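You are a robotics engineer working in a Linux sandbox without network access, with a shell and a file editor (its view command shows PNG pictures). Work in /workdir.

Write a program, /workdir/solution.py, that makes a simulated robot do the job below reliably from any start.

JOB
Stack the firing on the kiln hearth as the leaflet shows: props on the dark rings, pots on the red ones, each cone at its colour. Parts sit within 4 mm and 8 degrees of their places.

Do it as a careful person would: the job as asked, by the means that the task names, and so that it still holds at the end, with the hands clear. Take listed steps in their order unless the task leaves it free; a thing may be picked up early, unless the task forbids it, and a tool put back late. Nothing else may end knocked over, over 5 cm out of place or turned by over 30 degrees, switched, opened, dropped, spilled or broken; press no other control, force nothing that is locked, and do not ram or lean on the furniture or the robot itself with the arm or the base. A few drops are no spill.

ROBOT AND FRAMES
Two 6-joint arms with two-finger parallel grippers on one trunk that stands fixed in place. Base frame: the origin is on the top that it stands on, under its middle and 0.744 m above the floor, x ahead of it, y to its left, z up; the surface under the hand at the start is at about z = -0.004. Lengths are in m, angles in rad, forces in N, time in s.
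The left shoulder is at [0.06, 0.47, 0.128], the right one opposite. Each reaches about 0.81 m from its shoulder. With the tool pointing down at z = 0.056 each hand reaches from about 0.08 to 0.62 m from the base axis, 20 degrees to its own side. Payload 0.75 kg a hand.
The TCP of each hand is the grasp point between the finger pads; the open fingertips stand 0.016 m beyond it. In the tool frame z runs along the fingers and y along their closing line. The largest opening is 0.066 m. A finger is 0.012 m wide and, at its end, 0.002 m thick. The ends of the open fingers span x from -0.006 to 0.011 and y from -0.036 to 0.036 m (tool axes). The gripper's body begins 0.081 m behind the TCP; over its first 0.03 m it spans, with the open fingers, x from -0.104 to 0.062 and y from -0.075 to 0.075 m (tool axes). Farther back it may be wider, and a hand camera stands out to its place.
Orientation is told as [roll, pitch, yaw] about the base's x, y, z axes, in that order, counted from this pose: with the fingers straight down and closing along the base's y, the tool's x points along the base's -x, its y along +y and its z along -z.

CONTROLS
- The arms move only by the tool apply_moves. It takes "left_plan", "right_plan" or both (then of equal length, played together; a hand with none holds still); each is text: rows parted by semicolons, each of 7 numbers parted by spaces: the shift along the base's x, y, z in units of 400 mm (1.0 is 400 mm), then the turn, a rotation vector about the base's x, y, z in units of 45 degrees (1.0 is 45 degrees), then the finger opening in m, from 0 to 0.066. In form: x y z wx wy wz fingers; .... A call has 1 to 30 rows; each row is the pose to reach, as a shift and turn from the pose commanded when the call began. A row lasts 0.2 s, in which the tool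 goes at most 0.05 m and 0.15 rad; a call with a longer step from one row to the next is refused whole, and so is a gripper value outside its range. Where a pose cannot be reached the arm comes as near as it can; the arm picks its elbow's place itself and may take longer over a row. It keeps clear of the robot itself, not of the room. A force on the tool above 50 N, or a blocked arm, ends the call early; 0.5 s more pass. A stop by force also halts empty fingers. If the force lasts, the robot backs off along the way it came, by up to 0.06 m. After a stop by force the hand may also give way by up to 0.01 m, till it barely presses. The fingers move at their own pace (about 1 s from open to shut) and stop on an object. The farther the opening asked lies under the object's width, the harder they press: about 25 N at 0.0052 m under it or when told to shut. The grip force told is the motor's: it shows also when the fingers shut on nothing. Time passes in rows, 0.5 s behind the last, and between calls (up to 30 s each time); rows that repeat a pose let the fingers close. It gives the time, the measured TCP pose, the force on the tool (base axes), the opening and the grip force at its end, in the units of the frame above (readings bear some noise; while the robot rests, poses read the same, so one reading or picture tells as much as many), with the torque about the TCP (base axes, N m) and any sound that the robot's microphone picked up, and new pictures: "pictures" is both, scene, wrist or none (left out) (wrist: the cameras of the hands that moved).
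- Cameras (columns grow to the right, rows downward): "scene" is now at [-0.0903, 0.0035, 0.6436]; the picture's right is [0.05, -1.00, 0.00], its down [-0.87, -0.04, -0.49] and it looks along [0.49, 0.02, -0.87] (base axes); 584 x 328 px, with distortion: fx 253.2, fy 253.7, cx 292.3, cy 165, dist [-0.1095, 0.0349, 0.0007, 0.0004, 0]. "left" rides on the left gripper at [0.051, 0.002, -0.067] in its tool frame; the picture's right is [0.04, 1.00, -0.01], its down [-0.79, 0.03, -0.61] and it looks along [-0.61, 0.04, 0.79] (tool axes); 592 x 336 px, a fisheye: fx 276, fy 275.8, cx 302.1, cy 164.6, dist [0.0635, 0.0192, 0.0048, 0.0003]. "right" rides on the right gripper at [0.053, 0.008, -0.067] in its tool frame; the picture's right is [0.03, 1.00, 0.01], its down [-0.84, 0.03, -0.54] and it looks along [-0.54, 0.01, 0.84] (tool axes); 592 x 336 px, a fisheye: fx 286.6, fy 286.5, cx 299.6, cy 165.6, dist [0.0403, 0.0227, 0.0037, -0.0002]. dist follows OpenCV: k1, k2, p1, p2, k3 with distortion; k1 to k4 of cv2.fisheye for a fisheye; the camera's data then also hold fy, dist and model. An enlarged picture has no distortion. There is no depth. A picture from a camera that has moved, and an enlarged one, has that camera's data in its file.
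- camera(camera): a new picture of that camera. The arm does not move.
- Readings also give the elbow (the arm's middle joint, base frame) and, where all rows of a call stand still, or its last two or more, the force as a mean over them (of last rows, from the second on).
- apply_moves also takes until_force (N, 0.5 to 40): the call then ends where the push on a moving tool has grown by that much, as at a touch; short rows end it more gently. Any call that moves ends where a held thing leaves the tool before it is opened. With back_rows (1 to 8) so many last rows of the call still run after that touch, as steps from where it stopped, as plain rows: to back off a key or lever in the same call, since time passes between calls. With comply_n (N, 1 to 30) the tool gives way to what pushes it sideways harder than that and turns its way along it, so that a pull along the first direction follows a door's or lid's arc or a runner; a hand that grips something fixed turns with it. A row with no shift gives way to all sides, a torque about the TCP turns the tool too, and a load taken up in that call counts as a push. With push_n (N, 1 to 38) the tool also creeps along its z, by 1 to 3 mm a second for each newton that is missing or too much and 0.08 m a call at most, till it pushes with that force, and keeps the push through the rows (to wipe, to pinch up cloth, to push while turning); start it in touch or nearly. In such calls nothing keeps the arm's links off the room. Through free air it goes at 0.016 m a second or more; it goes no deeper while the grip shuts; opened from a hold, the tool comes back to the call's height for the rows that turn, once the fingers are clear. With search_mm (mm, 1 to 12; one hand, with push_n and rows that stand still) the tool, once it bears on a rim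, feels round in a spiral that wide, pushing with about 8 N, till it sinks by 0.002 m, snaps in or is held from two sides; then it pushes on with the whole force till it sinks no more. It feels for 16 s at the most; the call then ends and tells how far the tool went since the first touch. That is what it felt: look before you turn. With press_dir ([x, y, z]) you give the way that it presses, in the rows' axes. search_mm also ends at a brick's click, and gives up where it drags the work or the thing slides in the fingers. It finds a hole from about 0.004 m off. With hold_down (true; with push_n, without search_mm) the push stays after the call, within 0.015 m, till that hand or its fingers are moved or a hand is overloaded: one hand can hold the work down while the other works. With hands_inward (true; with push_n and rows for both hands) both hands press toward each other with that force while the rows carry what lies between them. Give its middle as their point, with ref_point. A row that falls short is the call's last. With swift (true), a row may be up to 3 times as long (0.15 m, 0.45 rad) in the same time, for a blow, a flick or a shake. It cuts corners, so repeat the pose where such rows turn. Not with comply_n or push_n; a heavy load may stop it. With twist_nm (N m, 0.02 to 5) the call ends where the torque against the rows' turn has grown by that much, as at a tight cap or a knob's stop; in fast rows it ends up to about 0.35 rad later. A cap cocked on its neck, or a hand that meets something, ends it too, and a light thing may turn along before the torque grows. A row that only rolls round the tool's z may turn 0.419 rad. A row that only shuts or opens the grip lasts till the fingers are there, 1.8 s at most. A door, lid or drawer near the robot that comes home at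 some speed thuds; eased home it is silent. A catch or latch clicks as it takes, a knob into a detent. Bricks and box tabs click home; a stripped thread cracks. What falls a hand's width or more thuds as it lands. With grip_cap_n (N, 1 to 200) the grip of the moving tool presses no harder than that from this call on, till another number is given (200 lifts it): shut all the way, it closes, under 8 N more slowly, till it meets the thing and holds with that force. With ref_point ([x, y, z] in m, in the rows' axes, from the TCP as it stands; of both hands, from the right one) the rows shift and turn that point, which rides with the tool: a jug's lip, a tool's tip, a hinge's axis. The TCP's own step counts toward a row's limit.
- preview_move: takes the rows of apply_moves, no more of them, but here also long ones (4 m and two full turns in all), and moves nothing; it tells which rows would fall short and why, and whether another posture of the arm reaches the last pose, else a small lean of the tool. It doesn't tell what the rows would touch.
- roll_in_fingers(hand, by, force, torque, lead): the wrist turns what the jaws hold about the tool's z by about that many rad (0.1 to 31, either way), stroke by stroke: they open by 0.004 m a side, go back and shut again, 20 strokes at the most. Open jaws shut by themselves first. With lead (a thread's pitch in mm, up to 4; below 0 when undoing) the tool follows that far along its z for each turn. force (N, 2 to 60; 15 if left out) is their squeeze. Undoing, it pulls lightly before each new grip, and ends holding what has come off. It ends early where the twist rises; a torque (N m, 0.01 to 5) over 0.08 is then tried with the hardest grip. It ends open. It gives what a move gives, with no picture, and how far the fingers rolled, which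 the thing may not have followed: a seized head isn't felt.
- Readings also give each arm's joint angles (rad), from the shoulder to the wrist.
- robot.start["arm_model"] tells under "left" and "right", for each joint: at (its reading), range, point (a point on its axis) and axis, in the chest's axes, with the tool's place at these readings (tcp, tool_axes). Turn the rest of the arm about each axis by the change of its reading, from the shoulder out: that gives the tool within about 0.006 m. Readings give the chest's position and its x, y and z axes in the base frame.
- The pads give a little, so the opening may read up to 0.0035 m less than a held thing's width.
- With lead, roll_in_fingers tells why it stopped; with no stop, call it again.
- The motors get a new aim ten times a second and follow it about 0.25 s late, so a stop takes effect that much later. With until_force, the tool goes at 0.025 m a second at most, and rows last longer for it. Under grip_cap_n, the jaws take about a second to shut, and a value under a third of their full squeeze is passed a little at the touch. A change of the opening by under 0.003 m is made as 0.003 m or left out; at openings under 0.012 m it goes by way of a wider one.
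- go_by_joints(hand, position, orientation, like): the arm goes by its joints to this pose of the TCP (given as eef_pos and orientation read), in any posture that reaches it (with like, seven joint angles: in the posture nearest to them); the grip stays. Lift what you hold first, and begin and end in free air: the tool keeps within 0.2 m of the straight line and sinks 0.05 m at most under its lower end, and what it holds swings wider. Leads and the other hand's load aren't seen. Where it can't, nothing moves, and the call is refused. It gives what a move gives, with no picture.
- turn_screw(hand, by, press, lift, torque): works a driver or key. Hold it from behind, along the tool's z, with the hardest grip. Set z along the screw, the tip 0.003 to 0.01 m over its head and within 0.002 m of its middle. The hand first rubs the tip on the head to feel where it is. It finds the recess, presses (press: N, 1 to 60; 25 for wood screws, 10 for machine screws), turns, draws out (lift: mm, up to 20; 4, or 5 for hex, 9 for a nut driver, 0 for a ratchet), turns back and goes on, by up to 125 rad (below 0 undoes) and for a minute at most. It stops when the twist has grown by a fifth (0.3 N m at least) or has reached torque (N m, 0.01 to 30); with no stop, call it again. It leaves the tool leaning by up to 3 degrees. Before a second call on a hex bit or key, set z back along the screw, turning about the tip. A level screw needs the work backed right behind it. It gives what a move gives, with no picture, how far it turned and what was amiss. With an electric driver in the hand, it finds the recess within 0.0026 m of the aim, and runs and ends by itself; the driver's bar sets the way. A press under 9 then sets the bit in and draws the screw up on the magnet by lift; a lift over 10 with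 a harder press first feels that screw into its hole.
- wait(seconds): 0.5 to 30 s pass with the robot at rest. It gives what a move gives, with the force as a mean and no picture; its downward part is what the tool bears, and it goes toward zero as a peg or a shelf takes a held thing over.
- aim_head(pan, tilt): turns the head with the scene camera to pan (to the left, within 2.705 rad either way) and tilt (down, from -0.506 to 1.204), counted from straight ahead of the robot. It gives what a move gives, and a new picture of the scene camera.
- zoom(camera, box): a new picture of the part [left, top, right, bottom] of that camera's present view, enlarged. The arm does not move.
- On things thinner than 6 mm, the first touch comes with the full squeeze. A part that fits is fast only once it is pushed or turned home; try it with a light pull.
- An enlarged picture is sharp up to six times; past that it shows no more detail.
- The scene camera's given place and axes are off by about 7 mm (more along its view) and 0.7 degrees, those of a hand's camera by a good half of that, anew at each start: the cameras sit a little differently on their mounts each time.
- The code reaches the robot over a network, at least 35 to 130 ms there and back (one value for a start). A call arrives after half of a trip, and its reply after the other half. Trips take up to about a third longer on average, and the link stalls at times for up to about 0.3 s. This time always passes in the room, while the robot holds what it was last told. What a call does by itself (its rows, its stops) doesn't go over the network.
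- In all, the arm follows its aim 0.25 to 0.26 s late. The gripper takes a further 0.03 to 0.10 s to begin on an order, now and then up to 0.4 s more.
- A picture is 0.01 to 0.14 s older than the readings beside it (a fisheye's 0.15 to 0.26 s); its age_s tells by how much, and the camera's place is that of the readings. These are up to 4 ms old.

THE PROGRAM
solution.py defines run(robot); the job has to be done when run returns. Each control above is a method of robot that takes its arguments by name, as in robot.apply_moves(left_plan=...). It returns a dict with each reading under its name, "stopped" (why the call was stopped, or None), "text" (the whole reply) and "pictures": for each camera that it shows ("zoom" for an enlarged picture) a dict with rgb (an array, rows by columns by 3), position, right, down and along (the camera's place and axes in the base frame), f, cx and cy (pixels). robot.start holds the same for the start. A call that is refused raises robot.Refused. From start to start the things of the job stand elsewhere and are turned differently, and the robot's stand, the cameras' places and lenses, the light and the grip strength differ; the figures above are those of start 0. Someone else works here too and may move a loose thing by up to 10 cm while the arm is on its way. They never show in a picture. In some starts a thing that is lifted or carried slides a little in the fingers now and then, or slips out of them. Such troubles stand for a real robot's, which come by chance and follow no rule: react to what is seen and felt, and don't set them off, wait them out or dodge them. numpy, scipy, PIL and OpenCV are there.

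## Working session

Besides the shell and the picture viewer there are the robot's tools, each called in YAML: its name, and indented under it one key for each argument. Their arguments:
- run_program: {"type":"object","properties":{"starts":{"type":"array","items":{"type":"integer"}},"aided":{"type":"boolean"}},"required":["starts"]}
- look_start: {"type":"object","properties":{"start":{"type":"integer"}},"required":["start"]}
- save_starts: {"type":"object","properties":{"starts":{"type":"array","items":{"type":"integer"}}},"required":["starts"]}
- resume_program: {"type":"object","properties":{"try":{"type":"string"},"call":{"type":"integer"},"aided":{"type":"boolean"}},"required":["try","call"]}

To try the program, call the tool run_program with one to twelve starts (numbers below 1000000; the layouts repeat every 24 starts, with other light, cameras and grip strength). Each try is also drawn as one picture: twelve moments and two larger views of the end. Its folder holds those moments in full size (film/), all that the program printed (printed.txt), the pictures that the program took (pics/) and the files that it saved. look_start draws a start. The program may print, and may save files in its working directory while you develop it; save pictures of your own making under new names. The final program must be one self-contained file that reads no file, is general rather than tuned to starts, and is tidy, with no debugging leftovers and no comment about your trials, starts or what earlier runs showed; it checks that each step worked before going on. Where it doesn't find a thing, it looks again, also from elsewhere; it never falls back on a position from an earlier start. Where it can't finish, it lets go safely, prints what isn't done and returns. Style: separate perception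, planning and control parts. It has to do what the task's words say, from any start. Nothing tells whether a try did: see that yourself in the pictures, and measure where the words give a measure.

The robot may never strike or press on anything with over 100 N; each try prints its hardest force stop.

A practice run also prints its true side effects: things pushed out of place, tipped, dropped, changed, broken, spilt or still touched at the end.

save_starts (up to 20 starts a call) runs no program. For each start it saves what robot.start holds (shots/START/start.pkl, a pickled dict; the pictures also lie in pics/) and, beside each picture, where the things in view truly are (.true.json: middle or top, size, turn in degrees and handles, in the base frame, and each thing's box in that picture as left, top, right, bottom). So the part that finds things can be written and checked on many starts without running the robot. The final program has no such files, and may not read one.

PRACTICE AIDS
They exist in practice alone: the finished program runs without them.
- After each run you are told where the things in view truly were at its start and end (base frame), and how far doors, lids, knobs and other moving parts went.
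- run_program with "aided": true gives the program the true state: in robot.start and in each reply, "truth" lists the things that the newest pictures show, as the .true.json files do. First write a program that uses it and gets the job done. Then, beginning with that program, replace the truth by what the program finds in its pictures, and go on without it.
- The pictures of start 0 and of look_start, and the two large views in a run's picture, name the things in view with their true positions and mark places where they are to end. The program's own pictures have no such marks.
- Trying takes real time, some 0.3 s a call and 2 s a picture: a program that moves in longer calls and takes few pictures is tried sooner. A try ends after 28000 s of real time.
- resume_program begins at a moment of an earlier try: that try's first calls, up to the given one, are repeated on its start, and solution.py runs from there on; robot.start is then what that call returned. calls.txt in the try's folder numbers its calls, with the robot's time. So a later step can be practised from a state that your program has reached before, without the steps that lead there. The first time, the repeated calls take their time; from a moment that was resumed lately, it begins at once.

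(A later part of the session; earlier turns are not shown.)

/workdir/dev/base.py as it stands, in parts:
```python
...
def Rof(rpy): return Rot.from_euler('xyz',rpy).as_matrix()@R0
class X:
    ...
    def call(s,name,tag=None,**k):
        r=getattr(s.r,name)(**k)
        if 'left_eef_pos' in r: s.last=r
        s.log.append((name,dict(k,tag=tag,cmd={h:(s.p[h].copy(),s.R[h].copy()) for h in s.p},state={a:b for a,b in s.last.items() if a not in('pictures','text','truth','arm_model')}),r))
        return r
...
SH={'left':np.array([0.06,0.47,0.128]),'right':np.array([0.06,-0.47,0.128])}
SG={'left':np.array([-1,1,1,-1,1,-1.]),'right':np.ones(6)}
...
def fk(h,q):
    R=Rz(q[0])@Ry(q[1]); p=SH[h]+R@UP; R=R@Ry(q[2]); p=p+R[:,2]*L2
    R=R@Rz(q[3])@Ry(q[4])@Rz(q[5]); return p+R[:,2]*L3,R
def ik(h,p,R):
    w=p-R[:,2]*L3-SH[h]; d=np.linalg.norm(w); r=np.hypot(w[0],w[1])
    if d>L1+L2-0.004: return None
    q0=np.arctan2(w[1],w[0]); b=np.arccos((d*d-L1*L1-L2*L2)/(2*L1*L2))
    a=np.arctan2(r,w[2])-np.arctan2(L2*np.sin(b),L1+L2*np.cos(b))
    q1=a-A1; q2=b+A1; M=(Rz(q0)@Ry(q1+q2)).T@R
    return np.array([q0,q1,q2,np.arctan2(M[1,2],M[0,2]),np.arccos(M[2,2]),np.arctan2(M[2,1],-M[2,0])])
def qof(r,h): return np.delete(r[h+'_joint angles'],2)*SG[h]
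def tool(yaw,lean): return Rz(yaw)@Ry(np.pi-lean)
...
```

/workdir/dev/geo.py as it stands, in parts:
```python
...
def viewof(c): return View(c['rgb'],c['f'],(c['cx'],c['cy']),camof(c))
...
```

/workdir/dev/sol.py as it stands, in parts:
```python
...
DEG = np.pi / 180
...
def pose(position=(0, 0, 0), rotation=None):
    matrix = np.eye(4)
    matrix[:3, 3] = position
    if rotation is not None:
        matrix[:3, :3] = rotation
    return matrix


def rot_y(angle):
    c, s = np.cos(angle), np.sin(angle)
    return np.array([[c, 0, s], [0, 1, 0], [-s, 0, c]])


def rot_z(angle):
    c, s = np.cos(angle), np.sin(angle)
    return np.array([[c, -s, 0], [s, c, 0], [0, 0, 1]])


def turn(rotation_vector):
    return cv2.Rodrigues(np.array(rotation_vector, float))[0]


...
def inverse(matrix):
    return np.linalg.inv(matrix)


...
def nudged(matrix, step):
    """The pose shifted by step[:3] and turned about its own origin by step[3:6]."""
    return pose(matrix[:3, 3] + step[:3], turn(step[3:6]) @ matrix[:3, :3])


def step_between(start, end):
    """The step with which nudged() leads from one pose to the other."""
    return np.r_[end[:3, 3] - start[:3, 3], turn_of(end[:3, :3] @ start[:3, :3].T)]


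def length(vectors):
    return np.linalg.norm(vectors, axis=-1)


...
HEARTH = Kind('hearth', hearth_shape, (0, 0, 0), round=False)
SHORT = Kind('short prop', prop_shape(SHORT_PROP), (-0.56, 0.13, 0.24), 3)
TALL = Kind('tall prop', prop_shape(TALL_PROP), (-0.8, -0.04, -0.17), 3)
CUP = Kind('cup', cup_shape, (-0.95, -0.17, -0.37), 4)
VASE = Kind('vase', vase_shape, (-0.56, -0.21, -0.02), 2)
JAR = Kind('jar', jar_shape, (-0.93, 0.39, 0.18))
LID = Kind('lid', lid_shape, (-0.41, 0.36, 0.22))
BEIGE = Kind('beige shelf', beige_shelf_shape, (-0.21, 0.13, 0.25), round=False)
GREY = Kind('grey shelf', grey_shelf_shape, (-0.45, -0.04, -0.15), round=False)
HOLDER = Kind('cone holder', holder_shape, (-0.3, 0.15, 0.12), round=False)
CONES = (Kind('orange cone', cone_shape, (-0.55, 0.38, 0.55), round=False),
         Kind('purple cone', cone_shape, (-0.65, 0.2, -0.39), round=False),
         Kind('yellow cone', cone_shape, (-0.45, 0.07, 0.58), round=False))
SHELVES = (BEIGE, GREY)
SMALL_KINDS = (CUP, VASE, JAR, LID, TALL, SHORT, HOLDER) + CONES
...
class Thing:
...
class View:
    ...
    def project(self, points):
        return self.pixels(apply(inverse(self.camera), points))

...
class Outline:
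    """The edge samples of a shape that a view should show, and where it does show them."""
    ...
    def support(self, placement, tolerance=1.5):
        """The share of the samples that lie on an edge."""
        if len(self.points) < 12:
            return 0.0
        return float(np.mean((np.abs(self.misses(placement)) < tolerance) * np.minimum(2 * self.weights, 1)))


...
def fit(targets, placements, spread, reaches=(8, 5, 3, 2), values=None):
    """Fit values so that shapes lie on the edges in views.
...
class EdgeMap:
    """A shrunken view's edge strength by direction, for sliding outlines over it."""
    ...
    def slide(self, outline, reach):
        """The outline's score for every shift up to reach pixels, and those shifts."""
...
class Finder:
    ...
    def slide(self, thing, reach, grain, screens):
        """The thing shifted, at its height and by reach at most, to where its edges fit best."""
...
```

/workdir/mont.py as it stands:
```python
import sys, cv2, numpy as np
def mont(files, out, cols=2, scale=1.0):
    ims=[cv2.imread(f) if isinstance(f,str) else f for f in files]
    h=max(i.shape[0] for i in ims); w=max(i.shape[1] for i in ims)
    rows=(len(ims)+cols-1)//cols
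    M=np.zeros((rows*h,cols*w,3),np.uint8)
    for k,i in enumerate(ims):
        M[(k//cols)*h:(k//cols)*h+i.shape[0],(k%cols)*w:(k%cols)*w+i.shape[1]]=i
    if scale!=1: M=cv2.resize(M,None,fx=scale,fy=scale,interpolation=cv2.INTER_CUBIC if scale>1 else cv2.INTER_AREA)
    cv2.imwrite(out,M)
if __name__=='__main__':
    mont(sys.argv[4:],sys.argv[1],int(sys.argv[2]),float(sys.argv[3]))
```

run_program:
  starts: [0,1,2,9]
  aided: true

```text
start 0: the program ran to its end; ended at 469 s after 265 calls; force stops 0; side effects: none; picture: runs/009_start0/film.png
truly, at the start (base frame, m): short prop middle [0.198, 0.061, 0.02], turned 98.0 degrees; short prop middle [0.236, 0.036, 0.02], turned -59.0 degrees; short prop middle [0.118, 0.022, 0.02], turned -133.0 degrees; tall prop middle [0.442, -0.166, 0.028], turned -154.0 degrees; tall prop middle [0.474, -0.128, 0.028], turned -32.0 degrees; tall prop middle [0.099, -0.026, 0.028], turned -21.0 degrees; beige kiln shelf middle [0.278, 0.381, 0.014], turned -83.0 degrees; grey kiln shelf middle [0.434, 0.373, 0.014], turned -83.0 degrees; tasting cup middle [0.503, -0.066, 0.015], turned 156.0 degrees; tasting cup middle [0.534, -0.202, 0.015], turned 167.0 degrees; tasting cup middle [0.068, -0.137, 0.015], turned 74.0 degrees; tasting cup middle [0.25, -0.086, 0.015], turned 20.0 degrees; bud vase middle [0.157, 0.332, 0.023], turned -69.0 degrees; bud vase middle [0.503, -0.336, 0.023], turned -155.0 degrees; salt jar middle [0.355, -0.283, 0.014], turned 102.0 degrees; salt jar lid middle [0.294, -0.169, 0.009], turned 72.0 degrees
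truly, at the end (base frame, m): short prop middle [0.198, 0.061, 0.02], turned 98.0 degrees; short prop middle [0.236, 0.036, 0.02], turned -59.0 degrees; short prop middle [0.118, 0.022, 0.02], turned -133.0 degrees; tall prop middle [0.442, -0.166, 0.028], turned -154.0 degrees; tall prop middle [0.474, -0.128, 0.028], turned -32.0 degrees; tall prop middle [0.099, -0.026, 0.028], turned -21.0 degrees; beige kiln shelf middle [0.278, 0.381, 0.014], turned -83.0 degrees; grey kiln shelf middle [0.434, 0.373, 0.014], turned -83.0 degrees; tasting cup middle [0.503, -0.066, 0.015], turned 156.0 degrees; tasting cup middle [0.534, -0.202, 0.015], turned 167.0 degrees; tasting cup middle [0.068, -0.137, 0.015], turned 74.0 degrees; tasting cup middle [0.25, -0.086, 0.015], turned 20.0 degrees; bud vase middle [0.157, 0.332, 0.023], turned -69.0 degrees; bud vase middle [0.503, -0.336, 0.023], turned -155.0 degrees; salt jar middle [0.355, -0.283, 0.014], turned 102.0 degrees; salt jar lid middle [0.294, -0.169, 0.009], turned 72.0 degrees
left home None 1.9 (array([ 4.7, -0.3, -4.3]), array([-0.11,  0.8 ,  0.  ]))
right home None 3.6 (array([ 4.6,  1. , -4.6]), array([ 0.12,  0.97, -0.12]))
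right home None 243.0 (array([ 4.4,  0.8, -4.5]), array([0.06, 0.92, 0.17]))
left home None 469.3 (array([ 4.9, -0.7, -4.9]), array([ 0.  ,  0.69, -0.17]))

start 1: the program ran to its end; ended at 492 s after 266 calls; force stops 0; side effects: none; picture: runs/009_start1/film.png
truly, at the start (base frame, m): short prop middle [0.163, -0.06, 0.017], turned -41.0 degrees; short prop middle [0.169, 0.047, 0.017], turned -108.0 degrees; short prop middle [0.139, 0.166, 0.017], turned -28.0 degrees; tall prop middle [0.083, 0.029, 0.026], turned 152.0 degrees; tall prop middle [0.196, 0.093, 0.026], turned -48.0 degrees; tall prop middle [0.17, -0.13, 0.026], turned -74.0 degrees; beige kiln shelf middle [0.262, 0.384, 0.009], turned -100.0 degrees; grey kiln shelf middle [0.422, 0.336, 0.009], turned -95.0 degrees; tasting cup middle [0.157, -0.198, 0.012], turned -59.0 degrees; tasting cup middle [0.163, -0.279, 0.012], turned 70.0 degrees; tasting cup middle [0.51, -0.384, 0.012], turned -108.0 degrees; tasting cup middle [0.332, -0.432, 0.012], turned 69.0 degrees; bud vase middle [0.305, -0.185, 0.021], turned 26.0 degrees; bud vase middle [0.571, -0.274, 0.021], turned 130.0 degrees; salt jar middle [-0.026, -0.195, 0.011], turned -30.0 degrees; salt jar lid middle [0.385, -0.244, 0.005], turned 172.0 degrees
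truly, at the end (base frame, m): short prop middle [0.163, -0.06, 0.017], turned -41.0 degrees; short prop middle [0.169, 0.047, 0.017], turned -108.0 degrees; short prop middle [0.139, 0.166, 0.017], turned -28.0 degrees; tall prop middle [0.083, 0.029, 0.026], turned 152.0 degrees; tall prop middle [0.196, 0.093, 0.026], turned -48.0 degrees; tall prop middle [0.17, -0.13, 0.026], turned -74.0 degrees; beige kiln shelf middle [0.262, 0.384, 0.009], turned -100.0 degrees; grey kiln shelf middle [0.422, 0.336, 0.009], turned -95.0 degrees; tasting cup middle [0.157, -0.198, 0.012], turned -59.0 degrees; tasting cup middle [0.163, -0.279, 0.012], turned 70.0 degrees; tasting cup middle [0.51, -0.384, 0.012], turned -108.0 degrees; tasting cup middle [0.332, -0.432, 0.012], turned 69.0 degrees; bud vase middle [0.305, -0.185, 0.021], turned 26.0 degrees; bud vase middle [0.571, -0.274, 0.021], turned 130.0 degrees; salt jar middle [-0.026, -0.195, 0.011], turned -30.0 degrees; salt jar lid middle [0.385, -0.244, 0.005], turned 172.0 degrees
left home None 1.1 (array([ 5.4, -0.1, -5.2]), array([-0.12,  0.92,  0.29]))
right home None 2.6 (array([ 4.4,  0.7, -4.2]), array([0.11, 0.8 , 0.23]))
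right home None 243.9 (array([ 4.5,  0.6, -4.1]), array([-0.  ,  0.8 ,  0.11]))
left home None 492.2 (array([ 4.7, -0.5, -5.8]), array([-0.23,  0.97, -0.11]))

start 2: the program ran to its end; ended at 474 s after 268 calls; force stops 0; side effects: none; picture: runs/009_start2/film.png
truly, at the start (base frame, m): short prop middle [0.24, 0.099, 0.024], turned -144.0 degrees; short prop middle [0.144, 0.046, 0.024], turned 81.0 degrees; short prop middle [0.311, -0.228, 0.024], turned -108.0 degrees; tall prop middle [0.214, 0.159, 0.032], turned 14.0 degrees; tall prop middle [0.169, 0.301, 0.032], turned 80.0 degrees; tall prop middle [0.517, -0.074, 0.032], turned -142.0 degrees; beige kiln shelf middle [0.502, 0.331, 0.017], turned 95.0 degrees; grey kiln shelf middle [0.316, 0.4, 0.017], turned 89.0 degrees; tasting cup middle [0.338, -0.313, 0.019], turned -74.0 degrees; tasting cup middle [0.402, -0.192, 0.019], turned 145.0 degrees; tasting cup middle [0.094, -0.239, 0.019], turned 109.0 degrees; tasting cup middle [0.521, 0.003, 0.019], turned 54.0 degrees; bud vase middle [0.487, -0.324, 0.027], turned 21.0 degrees; bud vase middle [0.402, -0.414, 0.027], turned -140.0 degrees; salt jar middle [0.346, -0.381, 0.018], turned -102.0 degrees; salt jar lid middle [0.184, -0.039, 0.012], turned -88.0 degrees
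truly, at the end (base frame, m): short prop middle [0.24, 0.099, 0.024], turned -144.0 degrees; short prop middle [0.144, 0.046, 0.024], turned 81.0 degrees; short prop middle [0.311, -0.228, 0.024], turned -108.0 degrees; tall prop middle [0.214, 0.159, 0.032], turned 14.0 degrees; tall prop middle [0.169, 0.301, 0.032], turned 80.0 degrees; tall prop middle [0.517, -0.074, 0.032], turned -142.0 degrees; beige kiln shelf middle [0.502, 0.331, 0.017], turned 95.0 degrees; grey kiln shelf middle [0.316, 0.4, 0.017], turned 89.0 degrees; tasting cup middle [0.338, -0.313, 0.019], turned -74.0 degrees; tasting cup middle [0.402, -0.192, 0.019], turned 145.0 degrees; tasting cup middle [0.094, -0.239, 0.019], turned 109.0 degrees; tasting cup middle [0.521, 0.003, 0.019], turned 54.0 degrees; bud vase middle [0.487, -0.324, 0.027], turned 21.0 degrees; bud vase middle [0.402, -0.414, 0.027], turned -140.0 degrees; salt jar middle [0.346, -0.381, 0.018], turned -102.0 degrees; salt jar lid middle [0.184, -0.039, 0.012], turned -88.0 degrees
left home None 2.4 (array([ 3.3, -0.2, -4.7]), array([-0.17,  1.09,  0.12]))
right home None 4.3 (array([ 3.4,  0.7, -5.6]), array([0.23, 1.49, 0.11]))
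right home None 244.7 (array([ 5.3,  1. , -4.8]), array([-0.  ,  0.97,  0.4 ]))
left home None 474.0 (array([ 4.9, -0.1, -5.5]), array([ 0.  ,  0.8 , -0.29]))

start 9: the program crashed; ended at 327 s after 180 calls; force stops 0; side effects: none; picture: runs/009_start9/film.png
truly, at the start (base frame, m): short prop middle [0.229, 0.105, 0.026], turned -70.0 degrees; short prop middle [0.174, 0.134, 0.026], turned -34.0 degrees; short prop middle [0.184, -0.019, 0.026], turned -106.0 degrees; tall prop middle [0.145, 0.082, 0.034], turned 41.0 degrees; tall prop middle [0.196, 0.186, 0.034], turned -83.0 degrees; tall prop middle [0.469, -0.305, 0.034], turned 119.0 degrees; beige kiln shelf middle [0.267, 0.366, 0.019], turned -92.0 degrees; grey kiln shelf middle [0.422, 0.353, 0.019], turned -88.0 degrees; tasting cup middle [0.415, -0.378, 0.021], turned -92.0 degrees; tasting cup middle [0.268, -0.17, 0.021], turned -115.0 degrees; tasting cup middle [0.172, -0.298, 0.021], turned 134.0 degrees; tasting cup middle [0.564, -0.312, 0.021], turned -28.0 degrees; bud vase middle [0.525, -0.444, 0.029], turned 88.0 degrees; bud vase middle [0.096, -0.228, 0.029], turned 32.0 degrees; salt jar middle [0.377, -0.192, 0.02], turned -106.0 degrees; salt jar lid middle [0.609, -0.184, 0.014], turned 151.0 degrees
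truly, at the end (base frame, m): short prop middle [0.229, 0.105, 0.026], turned -70.0 degrees; short prop middle [0.174, 0.134, 0.026], turned -34.0 degrees; short prop middle [0.184, -0.019, 0.026], turned -106.0 degrees; tall prop middle [0.145, 0.082, 0.034], turned 41.0 degrees; tall prop middle [0.196, 0.186, 0.034], turned -83.0 degrees; tall prop middle [0.469, -0.305, 0.034], turned 119.0 degrees; beige kiln shelf middle [0.267, 0.366, 0.019], turned -92.0 degrees; grey kiln shelf middle [0.422, 0.353, 0.019], turned -88.0 degrees; tasting cup middle [0.415, -0.378, 0.021], turned -92.0 degrees; tasting cup middle [0.268, -0.17, 0.021], turned -115.0 degrees; tasting cup middle [0.172, -0.298, 0.021], turned 134.0 degrees; tasting cup middle [0.564, -0.312, 0.021], turned -28.0 degrees; bud vase middle [0.525, -0.444, 0.029], turned 88.0 degrees; bud vase middle [0.096, -0.228, 0.029], turned 32.0 degrees; salt jar middle [0.377, -0.192, 0.02], turned -106.0 degrees; salt jar lid middle [0.609, -0.184, 0.014], turned 151.0 degrees
left home None 2.6 (array([  87.1, -419.6,  -23.7]), array([-0.29, -0.11,  0.11]))
right home None 4.0 (array([ 5.2,  1.1, -4.6]), array([0.29, 0.8 , 0.11]))
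right stopped in row 7 (right hand): the arm was blocked (hand on the other arm); the 
right home None 227.6 (array([ 4.6,  0.4, -5.1]), array([ 0.29,  0.92, -0.  ]))
left stopped in row 17 (left hand): the arm was blocked; the commanded pose is now th
Traceback (most recent call last):
  File "solution.py", line 107, in run
    n+=1; jgo(h,q); wide(h,'cal')
          ~~~^^^^^
  File "solution.py", line 90, in jgo
    q0=ik(h,x.p[h],x.R[h]); n=int(np.ceil(np.abs(q-q0).sum()/0.14+1)) if np.abs(q-q0).max()>0.02 else 1
                                                                                ~^~~
TypeError: unsupported operand type(s) for -: 'float' and 'NoneType'
```

```bash
cd /workdir/dev && cat > t1.py <<'E'
from base import *
for f in('009','007'):
  log=pickle.load(open(f'/workdir/runs/{f}_start9/log.pkl','rb')); n=0
  for i,(nm,k,r) in enumerate(log):
    if i<2 or ('left_plan' in k and n<5):
        n+=1; print(f,i,nm,r['stopped'],r['t'],r['left_eef_pos'],r['left_orientation'],r['left_joint angles'],r['left_ft_force'],k.get('cmd',{'left':[0]})['left'][0]); print('   ',r['text'].split('t: ')[0][:300])
E
python3 t1.py; cd ..; ls runs/009_start9/film | head -20; python3 mont.py pics/m.png 2 1 runs/009_start9/pics/000_scene.png $(ls runs/009_start9/film/* | sed -n '1p;2p;11p')
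```

```text
00_0s.png
01_26s.png
02_45s.png
03_66s.png
04_89s.png
05_107s.png
06_143s.png
07_173s.png
08_206s.png
09_242s.png
10_286s.png
11_327s.pngTraceback (most recent call last):
  File "/workdir/dev/t1.py", line 3, in <module>
    log=pickle.load(open(f'/workdir/runs/{f}_start9/log.pkl','rb')); n=0
                    ~~~~^^^^^^^^^^^^^^^^^^^^^^^^^^^^^^^^^^^^^^^^^^
FileNotFoundError: [Errno 2] No such file or directory: '/workdir/runs/009_start9/log.pkl'
```

View /workdir/pics/m.png

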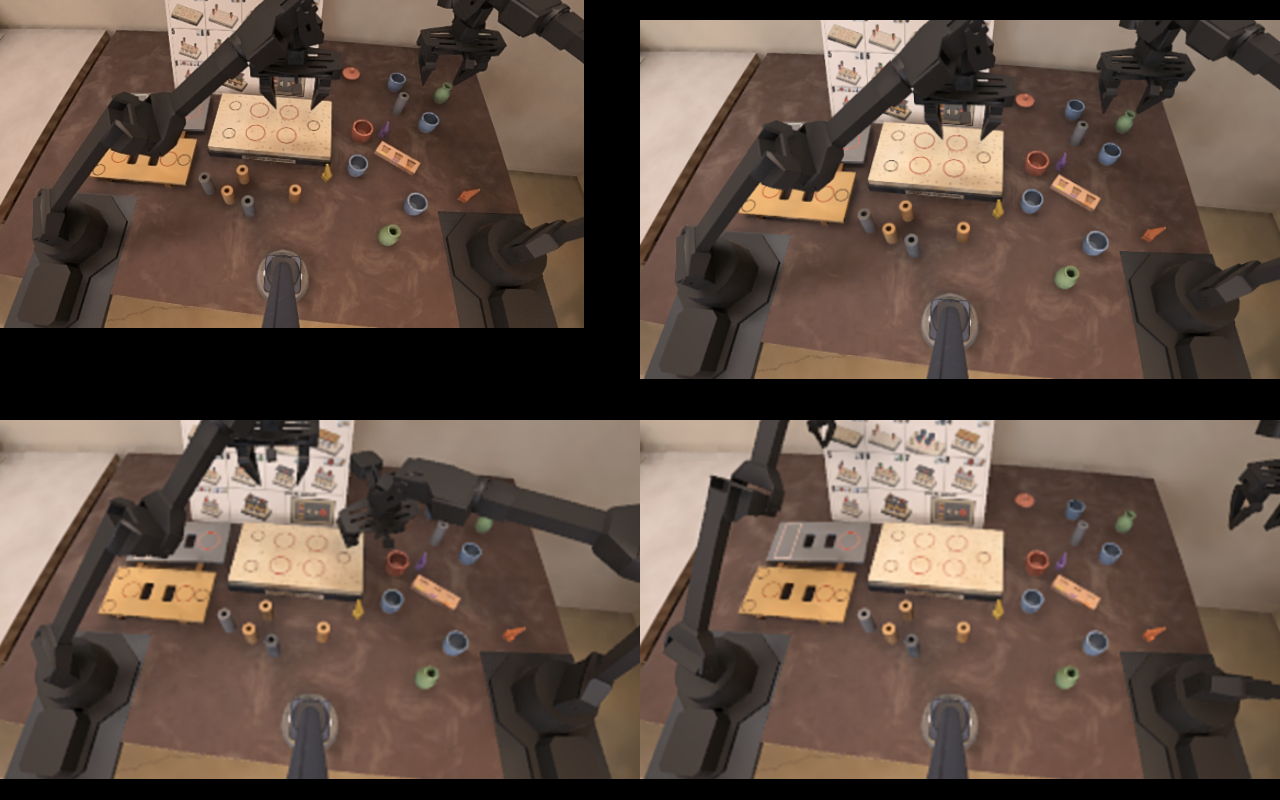

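```bash
cd /workdir/dev && sed -i "s/('009','007')/('007',)/" t1.py && python3 t1.py; head -4 ../runs/009_start9/calls.txt | cut -c1-300; python3 - <<'E'
import pickle
for s in range(12):
    r=pickle.load(open(f'/workdir/shots/{s}/start.pkl','rb')); print(s,[ (r[h+'_eef_pos'],r[h+'_joint angles'][3]) for h in('left','right')])
E
```

```text
007 0 start None 0.0 [0.2899, -0.0017, 0.2253] [0.014, 0.007, -0.002] [1.117, 0.878, 0.0, 0.164, 0.0, 2.115, 1.115] [-0.9, 1.8, -1.2] 0
    
007 1 apply_moves None 0.8 [0.2908, -0.0005, 0.2281] [0.025, -0.023, 0.002] [1.127, 0.878, 0.0, 0.154, -0.037, 2.122, 1.108] [-0.7, 1.8, -3.7] [ 0.2899 -0.0017  0.28  ]
    
007 2 apply_moves stopped in row 13 (left hand): the arm was blocked; the commanded pose is now the measured one 4.7 [0.3545, 0.0502, 0.2406] [0.009, 0.03, 0.009] [0.951, 0.897, 0.0, 0.065, 0.024, 2.204, 0.974] [1.6, -2.5, 1.8] [0.33 0.5  0.28]
    
1 2.6 s go_by_joints
2 4.0 s go_by_joints
3 8.6 s apply_moves
4 10.6 s apply_moves
0 [([0.3163, 0.1605, 0.2222], 1.398), ([0.3672, -0.1998, 0.222], 1.363)]
1 [([0.3961, 0.4709, 0.2717], 1.497), ([0.3347, -0.3152, 0.2751], 1.56)]
2 [([0.3533, 0.0342, 0.2275], 0.272), ([0.2843, -0.2121, 0.3028], 1.344)]
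3 [([0.3955, 0.47, 0.2039], 1.731), ([0.2815, -0.356, 0.3208], 1.583)]
4 [([0.2901, 0.0061, 0.2216], 0.525), ([0.3139, -0.2774, 0.3267], 1.326)]
5 [([0.3949, 0.4697, 0.2044], 1.733), ([0.3091, -0.3202, 0.3282], 1.422)]
6 [([0.3956, 0.4707, 0.2044], 1.731), ([0.292, -0.3003, 0.3189], 1.473)]
7 [([0.2789, 0.0798, 0.2734], 0.918), ([0.2883, -0.2067, 0.3012], 1.325)]
8 [([0.3964, 0.4694, 0.278], 1.471), ([0.2958, -0.3951, 0.2832], 1.742)]
9 [([0.2899, -0.0017, 0.2253], 0.164), ([0.3685, -0.308, 0.2282], 1.604)]
10 [([0.3966, 0.4697, 0.2891], 1.426), ([0.3521, -0.3452, 0.2932], 1.482)]
11 [([0.395, 0.4696, 0.2039], 1.733), ([0.287, -0.3049, 0.3322], 1.435)]
```

```bash
cd /workdir && cat dev/base.py > solution.py && cat >> solution.py <<'E'
def run(robot):
    h='left'; p=np.array([0.30,0.5,0.28]); q=ik(h,p,tool(0,0))
    for i in range(2):
        r=robot.go_by_joints(hand=h,position=list(p),orientation=[0,0,0],like=[float(v) for v in np.insert(q*SG[h],2,0)])
        print(r['text'].split('t: ')[0],r['t'],r['left_eef_pos'],r['left_joint angles'])
E
cat > dev/arm1.py <<'E'
from geo import *; import sys; from base import qof,Rof,fk,ik
sys.path.append('..'); from mont import mont
np.set_printoptions(precision=1,suppress=True,linewidth=200)
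cal=pickle.load(open('cal3.pkl','rb')); K=dict(hearth=HEARTH,short=SHORT,tall=TALL,cup=CUP,vase=VASE,jar=JAR,lid=LID,cone=CONES[0],holder2=HOLDER)
def world(s):
    c=cal[s]; sh={k:k.build(c['s']) for k in list(K.values())+[BEIGE,GREY]}
    return [Thing(K[n],sh[K[n]],p) for n,p in c['Q']]+[Thing(k,sh[k],p) for n,p in c['P'] for k in SHELVES if n.startswith(k.name[:4])]
def locate(v,th):
    em=EdgeMap(v,3); bst=(-1,)
    for roll in np.arange(-6,7,2)*DEG:
      for dz in(-.008,0,.008):
        C=v.camera@pose((0,0,dz),rot_z(roll)); O=[Outline(v,t.shape,inverse(C)@t.pose,limit=40 if t.kind in SMALL_KINDS else 200) for t in th if length(v.project(t.middle)-v.centre)<500]
        sc=sum(em.slide(o,36)[0]*max(len(o.points),20) for o in O); sh=em.slide(O[0],36)[1]; i=np.unravel_index(sc.argmax(),sc.shape)
        if sc[i]>bst[0]: bst=sc[i],C@pose((0,0,0),turn([sh[i][1]/v.focal/1.15,-sh[i][0]/v.focal/1.15,0]))
    C=bst[1]; vis=[t for t in th if len(Outline(v,t.shape,inverse(C)@t.pose).points)>20]; fn=lambda x:[inverse(nudged(C,x))@t.pose for t in vis]
    x,cov,O=fit([(v,t.shape,()) for t in vis],fn,[.01]*3+[.05]*3,(16,12,10,8,6,4,3,2))
    n=sum(len(o.points) for o in O); return nudged(C,x),cov,sum(o.support(T)*len(o.points) for o,T in zip(O,fn(x)))/n
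if __name__=='__main__':
  D=[]
  for s in(0,1,2):
    th=world(s); log=pickle.load(open(f'/workdir/runs/009_start{s}/log.pkl','rb'))
    for n,k,r in log:
        if k.get('tag') in('cal','small'):
            h=k['camera']; v=viewof(r['pictures']['zoom']); st=k['state']
            try: C,cov,sup=locate(v,th)
            except Exception as e: continue
            D.append(dict(s=s,h=h,tag=k['tag'],q=qof(st,h),T=pose(st[h+'_eef_pos'],Rof(st[h+'_orientation'])),cmd=pose(*k['cmd'][h]),G=v.camera,C=C,cov=cov,sup=sup))
  pickle.dump(D,open('arm.pkl','wb'))
  for d in D[:49]:
    e=step_between(d['T'],d['C']@inverse(d['G'])@d['T']); print('%.2f'%d['sup'],d['q'],e[:3]*1000,e[3:]/DEG,d['T'][:3,:3].T@e[3:]/DEG)
E
cd dev; time python3 arm1.py
```

```text
0.87 [ 0.9  0.2  1.3 -0.   1.4  2.6] [ 2.  -0.  -2.6] [-0.8 -3.3  1.2] [-3.1 -0.2 -1.7]
0.81 [ 1.2  0.3  1.2 -0.2  1.7 -0.7] [-3.7 11.5 -3.6] [-0.  -3.4  1. ] [ 3.2  1.1 -0.7]
0.84 [ 1.   0.4  1.  -0.   1.8  1.1] [ 5.4  6.8 -3.4] [-0.7 -3.3  0.7] [ 0.1 -3.4 -0.5]
0.89 [ 1.3  0.3  1.6 -0.2  0.9 -0.3] [-5.8 14.1  0.5] [ 0.2 -3.2  2.2] [ 2.4 -0.8 -3. ]
0.74 [ 1.1  0.2  1.5 -0.   1.2  0.7] [ 3.2 10.8 -0.5] [-0.4 -3.4  1.3] [ 1.2 -2.7 -2.2]
0.71 [ 1.1  0.1  1.6 -0.   1.1 -0.9] [-5.8 11.2 -2.6] [-0.1 -3.5  1.7] [ 2.8  1.2 -2.4]
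0.76 [0.9 0.3 1.5 0.2 1.  2.2] [ 1.2  2.1 -4.4] [-0.7 -3.3  1.5] [-2.3 -0.9 -2.8]
0.83 [ 1.2  0.3  1.2 -0.1  1.6 -0.1] [-0.8 12.6 -2.9] [-0.1 -3.3  1.2] [ 3.2 -1.  -1.1]
0.68 [ 1.1  0.3  1.5  0.1  1.  -1.2] [-7.4 10.4 -2.9] [-0.4 -3.5  1.6] [ 2.1  1.7 -2.8]
0.74 [ 1.2  0.4  1.2 -0.   1.2 -1.7] [-8.3  8.3 -3.6] [-0.1 -3.5  1.1] [ 1.1  2.6 -2.3]
0.86 [ 1.1  0.2  1.4 -0.   1.5 -0. ] [ 0.1 12.4 -2.8] [-0.2 -3.4  0.9] [ 3.  -1.2 -1.3]
0.81 [1.1 0.5 1.  0.  1.2 0.8] [ 1.7 11.4 -0.1] [-0.6 -3.5  0.8] [ 1.2 -2.7 -2. ]
0.76 [ 1.2  0.6  0.9 -0.1  1.5 -0.7] [-5.5 11.8 -3.2] [ 0.  -3.3  1.3] [ 3.1  1.  -1.5]
0.88 [ 1.2  0.5  0.8 -0.2  1.9 -0.2] [-1.9 12.7 -4. ] [ 0.  -3.3  0.7] [ 3.2 -0.8 -0.3]
0.91 [ 1.1  0.2  1.3  0.1  1.5 -0.5] [-2.7 11.6 -3.5] [-0.4 -3.4  0.9] [ 3.3  0.5 -1.3]
0.82 [ 0.9  0.3  1.2  0.3  1.4 -0.3] [-0.3 11.3 -3.2] [-1.  -3.3  0.4] [ 3.1 -0.3 -1.5]
0.78 [ 1.2  0.3  1.3 -0.1  1.2  0.3] [-0.6 13.5  0.7] [-0.  -3.3  1.2] [ 2.  -2.  -2.1]
0.71 [ 1.1  0.4  1.3  0.3  1.2 -1. ] [-6.8  9.9 -3.9] [-0.4 -3.4  1.2] [ 2.3  1.8 -2.3]
0.95 [ 1.2  0.2  1.4  0.2  1.5 -1.5] [-6.4  7.3 -5.6] [ 0.2 -3.3  0.8] [ 1.4  2.8 -1.3]
0.69 [ 0.6 -0.1  1.9 -0.2  1.4 -0.6] [ 3.   7.  -3.2] [-1.5 -2.9  2.3] [ 3.6  0.3 -1.8]
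0.84 [ 1.1  0.1  1.5  0.1  1.5 -0.1] [ 0.5 11.9 -3.3] [-0.4 -3.3  1. ] [ 3.2 -0.7 -1.3]
0.67 [ 0.1 -0.2  2.1  0.   1.2 -1.1] [ 1.9  3.6 -3.1] [-2.6 -1.8  2. ] [ 2.6  1.4 -2.4]
0.86 [ 0.9  0.5  0.9  0.2  1.7 -0.4] [-2.6 11.7 -4.9] [-0.9 -3.3  0.4] [ 3.4  0.2 -0.8]
0.72 [ 1.3  0.5  1.1 -0.   1.5 -0.8] [-6.3 10.8 -4.5] [ 0.4 -3.3  1.4] [ 3.1  1.3 -1.4]
0.86 [-0.  -0.5  2.1  0.2  1.2  1. ] [ 5.9 -5.9 -0.7] [-3.  -1.6  1.1] [ 0.2 -2.7 -2.4]
0.87 [ 1.4 -0.   1.8 -0.2  1.4 -0.2] [-1.  13.2 -3. ] [ 0.5 -3.1  2. ] [ 3.2 -0.9 -1.6]
0.61 [ 0.4 -0.2  2.   0.1  1.5 -0.5] [ 3.3  3.9 -5.6] [-2.1 -2.6  1.7] [ 3.5  0.  -1.4]
0.81 [ 1.4 -0.1  1.7 -0.3  1.3  2.2] [4.6 6.5 1.6] [ 0.5 -3.1  1.7] [-2.7 -1.2 -2. ]
0.80 [ 0.5 -0.2  1.9  0.3  1.3  0.4] [ 6.9  2.8 -4.3] [-2.  -2.6  1.3] [ 2.  -2.2 -1.9]
0.76 [ 1.   0.4  1.1 -0.2  1.6 -0. ] [ 1.2 12.2 -2.2] [-0.6 -3.4  1.2] [ 3.2 -1.5 -0.9]
0.72 [ 1.2 -0.   1.8 -0.1  1.2 -1.1] [-5.5  9.3 -3.1] [ 0.2 -3.4  1.9] [ 2.6  1.9 -2.2]
0.81 [ 1.1  0.2  1.5 -0.2  1.2 -0.7] [-4.5 12.8 -0.9] [-0.2 -3.4  1.7] [ 3.   0.5 -2.2]
0.74 [1.  0.3 1.4 0.  1.6 0.6] [ 4.1  8.8 -5.3] [-0.6 -3.3  1.5] [ 2.  -2.9 -1. ]
0.80 [ 0.7 -0.2  2.   0.2  1.6  2.1] [ 4.  -5.  -7.3] [-1.  -3.1  1.7] [-2.8 -2.  -1.4]
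0.70 [ 0.8  0.2  1.6  0.2  1.2 -0.4] [-0.3 10.4 -3.1] [-1.2 -3.3  1.3] [ 3.  -0.1 -2.2]
0.71 [ 0.6  0.1  1.6  0.2  1.4 -0.6] [ 0.8  8.7 -3.5] [-1.9 -3.   1.1] [ 3.3  0.6 -1.5]
0.63 [ 1.   0.5  1.2  0.   1.2 -0. ] [-0.6 12.6 -2.2] [-0.6 -3.5  1.5] [ 3.  -1.2 -2.1]
0.56 [ 1.   0.5  1.2  0.   1.2 -0. ] [-0.4 12.6 -2. ] [-0.7 -3.4  1.6] [ 2.9 -1.2 -2.1]
0.62 [ 1.   0.5  1.2  0.   1.2 -0. ] [-0.8 12.6 -1.9] [-0.6 -3.4  1.6] [ 2.9 -1.2 -2.1]
0.63 [ 1.   0.5  1.2  0.   1.2 -0. ] [-1.1 12.8 -2. ] [-0.7 -3.5  1.4] [ 3.  -1.2 -2.1]
0.63 [ 1.   0.5  1.2 -0.   1.2  0. ] [-0.9 12.4 -1.8] [-0.6 -3.5  1.5] [ 3.  -1.2 -2.1]
0.61 [ 1.   0.5  1.2 -0.   1.2  0. ] [-0.8 12.7 -1.6] [-0.6 -3.4  1.5] [ 2.9 -1.2 -2.1]
0.65 [ 1.   0.5  1.2 -0.   1.2  0. ] [-1. 13. -2.] [-0.6 -3.5  1.5] [ 3.  -1.3 -2.1]
0.64 [ 1.   0.5  1.2 -0.   1.2 -0. ] [-0.8 12.9 -1.6] [-0.6 -3.4  1.6] [ 2.9 -1.2 -2.1]
0.63 [ 1.   0.5  1.2 -0.   1.2  0. ] [-0.8 12.6 -1.9] [-0.6 -3.5  1.5] [ 3.  -1.3 -2.1]
0.61 [ 1.   0.5  1.2 -0.   1.2  0. ] [-1.1 12.8 -1.5] [-0.6 -3.4  1.6] [ 2.9 -1.2 -2.2]
0.64 [ 1.   0.5  1.2 -0.   1.2  0. ] [-1.  12.7 -1.8] [-0.6 -3.5  1.5] [ 3.  -1.2 -2.1]
0.65 [ 1.   0.5  1.2  0.   1.2 -0. ] [-1.1 12.7 -2.2] [-0.6 -3.5  1.5] [ 3.  -1.2 -2.1]
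0.64 [ 1.   0.5  1.2  0.   1.2 -0. ] [-0.9 12.6 -2. ] [-0.6 -3.5  1.5] [ 3.  -1.2 -2.1]
real	2m4.104s
user	2m2.676s
sys	0m0.411s
```

run_program:
  starts: [9]
  aided: true

```text
start 9: the program ran to its end; ended at 3 s after 2 calls; force stops 0; side effects: none; picture: runs/010_start9/film.png
truly, at the start (base frame, m): short prop middle [0.229, 0.105, 0.026], turned -70.0 degrees; short prop middle [0.174, 0.134, 0.026], turned -34.0 degrees; short prop middle [0.184, -0.019, 0.026], turned -106.0 degrees; tall prop middle [0.145, 0.082, 0.034], turned 41.0 degrees; tall prop middle [0.196, 0.186, 0.034], turned -83.0 degrees; tall prop middle [0.469, -0.305, 0.034], turned 119.0 degrees; beige kiln shelf middle [0.267, 0.366, 0.019], turned -92.0 degrees; grey kiln shelf middle [0.422, 0.353, 0.019], turned -88.0 degrees; tasting cup middle [0.415, -0.378, 0.021], turned -92.0 degrees; tasting cup middle [0.268, -0.17, 0.021], turned -115.0 degrees; tasting cup middle [0.172, -0.298, 0.021], turned 134.0 degrees; tasting cup middle [0.564, -0.312, 0.021], turned -28.0 degrees; bud vase middle [0.525, -0.444, 0.029], turned 88.0 degrees; bud vase middle [0.096, -0.228, 0.029], turned 32.0 degrees; salt jar middle [0.377, -0.192, 0.02], turned -106.0 degrees; salt jar lid middle [0.609, -0.184, 0.014], turned 151.0 degrees
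truly, at the end (base frame, m): short prop middle [0.229, 0.105, 0.026], turned -70.0 degrees; short prop middle [0.174, 0.134, 0.026], turned -34.0 degrees; short prop middle [0.184, -0.019, 0.026], turned -106.0 degrees; tall prop middle [0.145, 0.082, 0.034], turned 41.0 degrees; tall prop middle [0.196, 0.186, 0.034], turned -83.0 degrees; tall prop middle [0.469, -0.305, 0.034], turned 119.0 degrees; beige kiln shelf middle [0.267, 0.366, 0.019], turned -92.0 degrees; grey kiln shelf middle [0.422, 0.353, 0.019], turned -88.0 degrees; tasting cup middle [0.415, -0.378, 0.021], turned -92.0 degrees; tasting cup middle [0.268, -0.17, 0.021], turned -115.0 degrees; tasting cup middle [0.172, -0.298, 0.021], turned 134.0 degrees; tasting cup middle [0.564, -0.312, 0.021], turned -28.0 degrees; bud vase middle [0.525, -0.444, 0.029], turned 88.0 degrees; bud vase middle [0.096, -0.228, 0.029], turned 32.0 degrees; salt jar middle [0.377, -0.192, 0.02], turned -106.0 degrees; salt jar lid middle [0.609, -0.184, 0.014], turned 151.0 degrees
 2.6 [0.3871, 0.0804, 0.2563] [0.871, 0.871, 0.0, 0.056, 0.003, 2.21, 0.874]
 3.4 [0.3871, 0.0804, 0.2563] [0.871, 0.871, 0.0, 0.056, 0.003, 2.21, 0.874]
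```

```bash
cd /workdir && cat dev/base.py > solution.py && cat >> solution.py <<'E'
def run(robot):
    h='left'; x=X(robot)
    def jgo(q0,q,n=5):
        rows=[]
        for a in [q0+(q-q0)*min(i+1,n)/n for i in range(n+2)]:
            p,R=fk(h,a); rows.append(np.r_[(p-x.p[h])/0.4,Rot.from_matrix(R@x.R[h].T).as_rotvec()/(np.pi/4),x.o[h]])
        x.p[h],x.R[h]=p,R
        r=x.call('apply_moves',**{h+'_plan':';'.join(' '.join('%.6f'%v for v in r) for r in rows)})
        print(r['stopped'],r['t'],r['left_eef_pos'],r['left_joint angles'],q.round(3))
    q=qof(robot.start,h); a=q.copy(); a[4]=2.21; jgo(q,a); b=a.copy(); b[1]-=0.3; b[2]=0.7; jgo(a,b,8); c=b.copy(); c[1]-=0.3; c[2]+=0.4; c[4]=1.7; jgo(b,c)
E
cat > dev/arm2.py <<'E'
from geo import *; from base import SH,ik
from scipy.optimize import least_squares
np.set_printoptions(precision=1,suppress=True,linewidth=200)
D=[d for d in pickle.load(open('arm.pkl','rb')) if d['sup']>0.45]
def grav(q):
    a=0.306*np.sin(q[1]+0.196); b=0.3*np.sin(q[1]+q[2]); c=0.12*np.sin(q[1]+q[2]+q[4]); return np.array([0,1.5*a+b+0.7*c,b+0.7*c,0,0.7*c,0])
def FK(h,q,x):
    q=q+x[:6]+x[6:12]*grav(q); R=rot_z(q[0])@rot_y(q[1]); p=R@[0.05955,0,0.3+x[12]]; R=R@rot_y(q[2]); p=p+R[:,2]*(0.3+x[13]); R=R@rot_z(q[3])@rot_y(q[4])@rot_z(q[5])
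    return pose(SH[h]+x[14:17],turn([x[17],x[18],0]))@pose(p+R[:,2]*0.1997,R)
names=dict(off=range(6),sag=[7,8,10],link=[12,13],base=[14,15,16],tilt=[17,18],cam=range(19,25))
sp=np.array([.04]*6+[.03]*6+[.002]*2+[.003]*3+[.01]*2+[.004]*3+[.008]*3)
for src in('q','eef','G'):
 for use in(['off','cam'],['off','cam','sag'],['off','cam','sag','link'],['off','cam','sag','base','tilt'],list(names)):
  if src!='eef' and len(use)<6: continue
  res=[]; X=[]
  for s in(0,1,2):
    for h in('left','right'):
        d=[e for e in D if e['s']==s and e['h']==h]; Ms=[inverse(e['T'])@e['G'] for e in d]; M=nudged(Ms[0],np.mean([step_between(Ms[0],m) for m in Ms],0))
        Q=[e['q'] if src=='q' else (lambda T:ik(h,T[:3,3],T[:3,:3]))(e['T'] if src=='eef' else e['G']@inverse(M)) for e in d]; idx=[i for k in use for i in names[k]]
        def full(y): x=np.zeros(25); x[idx]=y*sp[idx]; return x
        def err(y): x=full(y); return np.array([step_between(FK(h,q,x),e['C']@inverse(nudged(M,x[19:]))) for q,e in zip(Q,d)])
        y=least_squares(lambda y:np.r_[(err(y)/([5e-4]*3+[2e-3]*3)).ravel(),y],np.zeros(len(idx)),loss='soft_l1',f_scale=2).x; res+=list(err(y)); X.append(full(y))
  print(src,use,1.48*np.median(np.abs(res),0)*1e4)
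  if src=='eef' and len(use) in(3,6): print(np.array(X)[:,idx]*1000)
print(np.std([step_between(M,m) for m in Ms],0)*1e4)
E
cd dev; time python3 arm2.py
```

```text
q ['off', 'sag', 'link', 'base', 'tilt', 'cam'] [ 3.5  3.1  3.8 16.3 14.7 13.1]
eef ['off', 'cam'] [ 8.   6.4  5.3 25.3 27.  15.9]
eef ['off', 'cam', 'sag'] [ 7.   6.7  4.1 27.8 29.8 15.7]
[[-23.4  -9.   14.3  42.3 -39.   13.2   0.8  -1.2  -5.5  -7.3  -2.5   0.8  12.7   3.1 -42.1]
 [ 28.9  -3.6  13.2 -54.2 -26.2  10.3  -5.7   2.2   2.9   3.1   1.5  -0.2   8.2 -32.7   7.5]
 [ 31.   -2.6   8.1 -62.4  20.5 -64.1  -9.5   2.1   6.6   0.2   3.6  -2.5  -3.9 -18.8   7.3]
 [ 16.  -17.6  24.5  -8.4 -44.7  18.1   2.5   0.5  -4.3  -4.3   5.5   0.6  11.9 -37.6 -22.4]
 [  0.5 -14.4  16.7 -21.6 -23.8 -14.9  -6.7  -1.1  -3.    5.1   3.7  -0.3  11.1 -12.2 -16.8]
 [-32.7  36.4 -48.6  30.3  75.   -4.6  -0.8  -2.   -4.4  -5.7   7.9   0.2 -33.   53.7   9.5]]
eef ['off', 'cam', 'sag', 'link'] [ 6.4  7.2  4.1 25.9 26.6 15.6]
eef ['off', 'cam', 'sag', 'base', 'tilt'] [ 2.9  2.3  2.6 14.8 14.3 11.3]
eef ['off', 'sag', 'link', 'base', 'tilt', 'cam'] [ 2.8  2.4  2.6 13.6 14.  11.4]
[[-11.   -1.    9.7  36.7 -37.1  25.6   4.7   5.1  -3.6  -0.2  -0.5  -4.4  -2.7   1.    1.1  -7.4   1.   -0.3  -3.8  -3.7  -2.2   1.1]
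 [ 16.6  -0.3   5.  -49.5 -25.7  -1.7   3.7 -10.7  26.5  -0.5   0.9  -4.9   1.9   0.7  -1.2  -4.   -5.6   2.2   3.5   2.    1.3  -0.7]
 [ 18.7  -5.    5.1 -59.2  19.  -76.3   2.1  -5.1   8.9  -0.2  -0.1   4.2   2.7   0.5  -3.5   1.8  -9.5   2.    7.2  -0.8   4.3  -2.7]
 [  0.9   3.3  -4.6  -8.4 -41.    3.6  -2.4   0.7  -1.4   0.3  -0.3  -8.8   1.2  -0.1   1.6   0.7   2.1   0.   -4.3  -5.7   6.7   0.2]
 [  7.1   6.1  -4.5 -23.  -22.7  -8.4  -1.   17.8   5.6   0.1  -0.2  -4.    1.2   1.3  -3.8  -3.7  -6.9  -1.2  -1.8   5.    4.8  -0.1]
 [-11.2  -5.    3.5  27.8  64.6  15.8   4.7  -4.   10.3  -0.5   0.7  11.8  -0.8  -0.8   2.5  -0.1  -0.7  -2.1  -5.7  -4.3   7.3   1. ]]
G ['off', 'sag', 'link', 'base', 'tilt', 'cam'] [ 2.6  2.3  2.9 14.1 14.  10.1]
[ 1.3  1.6  1.4 15.8 17.1  7. ]
real	0m46.968s
user	0m46.895s
sys	0m0.068s
```

run_program:
  starts: [9]
  aided: true

```text
start 9: the program ran to its end; ended at 6 s after 3 calls; force stops 0; side effects: none; picture: runs/011_start9/film.png
truly, at the start (base frame, m): short prop middle [0.229, 0.105, 0.026], turned -70.0 degrees; short prop middle [0.174, 0.134, 0.026], turned -34.0 degrees; short prop middle [0.184, -0.019, 0.026], turned -106.0 degrees; tall prop middle [0.145, 0.082, 0.034], turned 41.0 degrees; tall prop middle [0.196, 0.186, 0.034], turned -83.0 degrees; tall prop middle [0.469, -0.305, 0.034], turned 119.0 degrees; beige kiln shelf middle [0.267, 0.366, 0.019], turned -92.0 degrees; grey kiln shelf middle [0.422, 0.353, 0.019], turned -88.0 degrees; tasting cup middle [0.415, -0.378, 0.021], turned -92.0 degrees; tasting cup middle [0.268, -0.17, 0.021], turned -115.0 degrees; tasting cup middle [0.172, -0.298, 0.021], turned 134.0 degrees; tasting cup middle [0.564, -0.312,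 0.021], turned -28.0 degrees; bud vase middle [0.525, -0.444, 0.029], turned 88.0 degrees; bud vase middle [0.096, -0.228, 0.029], turned 32.0 degrees; salt jar middle [0.377, -0.192, 0.02], turned -106.0 degrees; salt jar lid middle [0.609, -0.184, 0.014], turned 151.0 degrees
truly, at the end (base frame, m): short prop middle [0.229, 0.105, 0.026], turned -70.0 degrees; short prop middle [0.174, 0.134, 0.026], turned -34.0 degrees; short prop middle [0.184, -0.019, 0.026], turned -106.0 degrees; tall prop middle [0.145, 0.082, 0.034], turned 41.0 degrees; tall prop middle [0.196, 0.186, 0.034], turned -83.0 degrees; tall prop middle [0.469, -0.305, 0.034], turned 119.0 degrees; beige kiln shelf middle [0.267, 0.366, 0.019], turned -92.0 degrees; grey kiln shelf middle [0.422, 0.353, 0.019], turned -88.0 degrees; tasting cup middle [0.415, -0.378, 0.021], turned -92.0 degrees; tasting cup middle [0.268, -0.17, 0.021], turned -115.0 degrees; tasting cup middle [0.172, -0.298, 0.021], turned 134.0 degrees; tasting cup middle [0.564, -0.312, 0.021], turned -28.0 degrees; bud vase middle [0.525, -0.444, 0.029], turned 88.0 degrees; bud vase middle [0.096, -0.228, 0.029], turned 32.0 degrees; salt jar middle [0.377, -0.192, 0.02], turned -106.0 degrees; salt jar lid middle [0.609, -0.184, 0.014], turned 151.0 degrees
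None 1.2 [0.2874, 0.0041, 0.2131] [1.117, 0.901, 0.0, 0.169, -0.002, 2.155, 1.115] [-1.117  0.878  0.164 -0.     2.21  -1.115]
None 3.8 [0.2566, 0.0678, 0.2352] [1.117, 0.62, 0.0, 0.656, 0.0, 2.182, 1.114] [-1.117  0.578  0.7   -0.     2.21  -1.115]
None 5.8 [0.2618, 0.0559, 0.2495] [1.117, 0.304, 0.0, 1.093, 0.002, 1.653, 1.112] [-1.117  0.278  1.1   -0.     1.7   -1.115]
```

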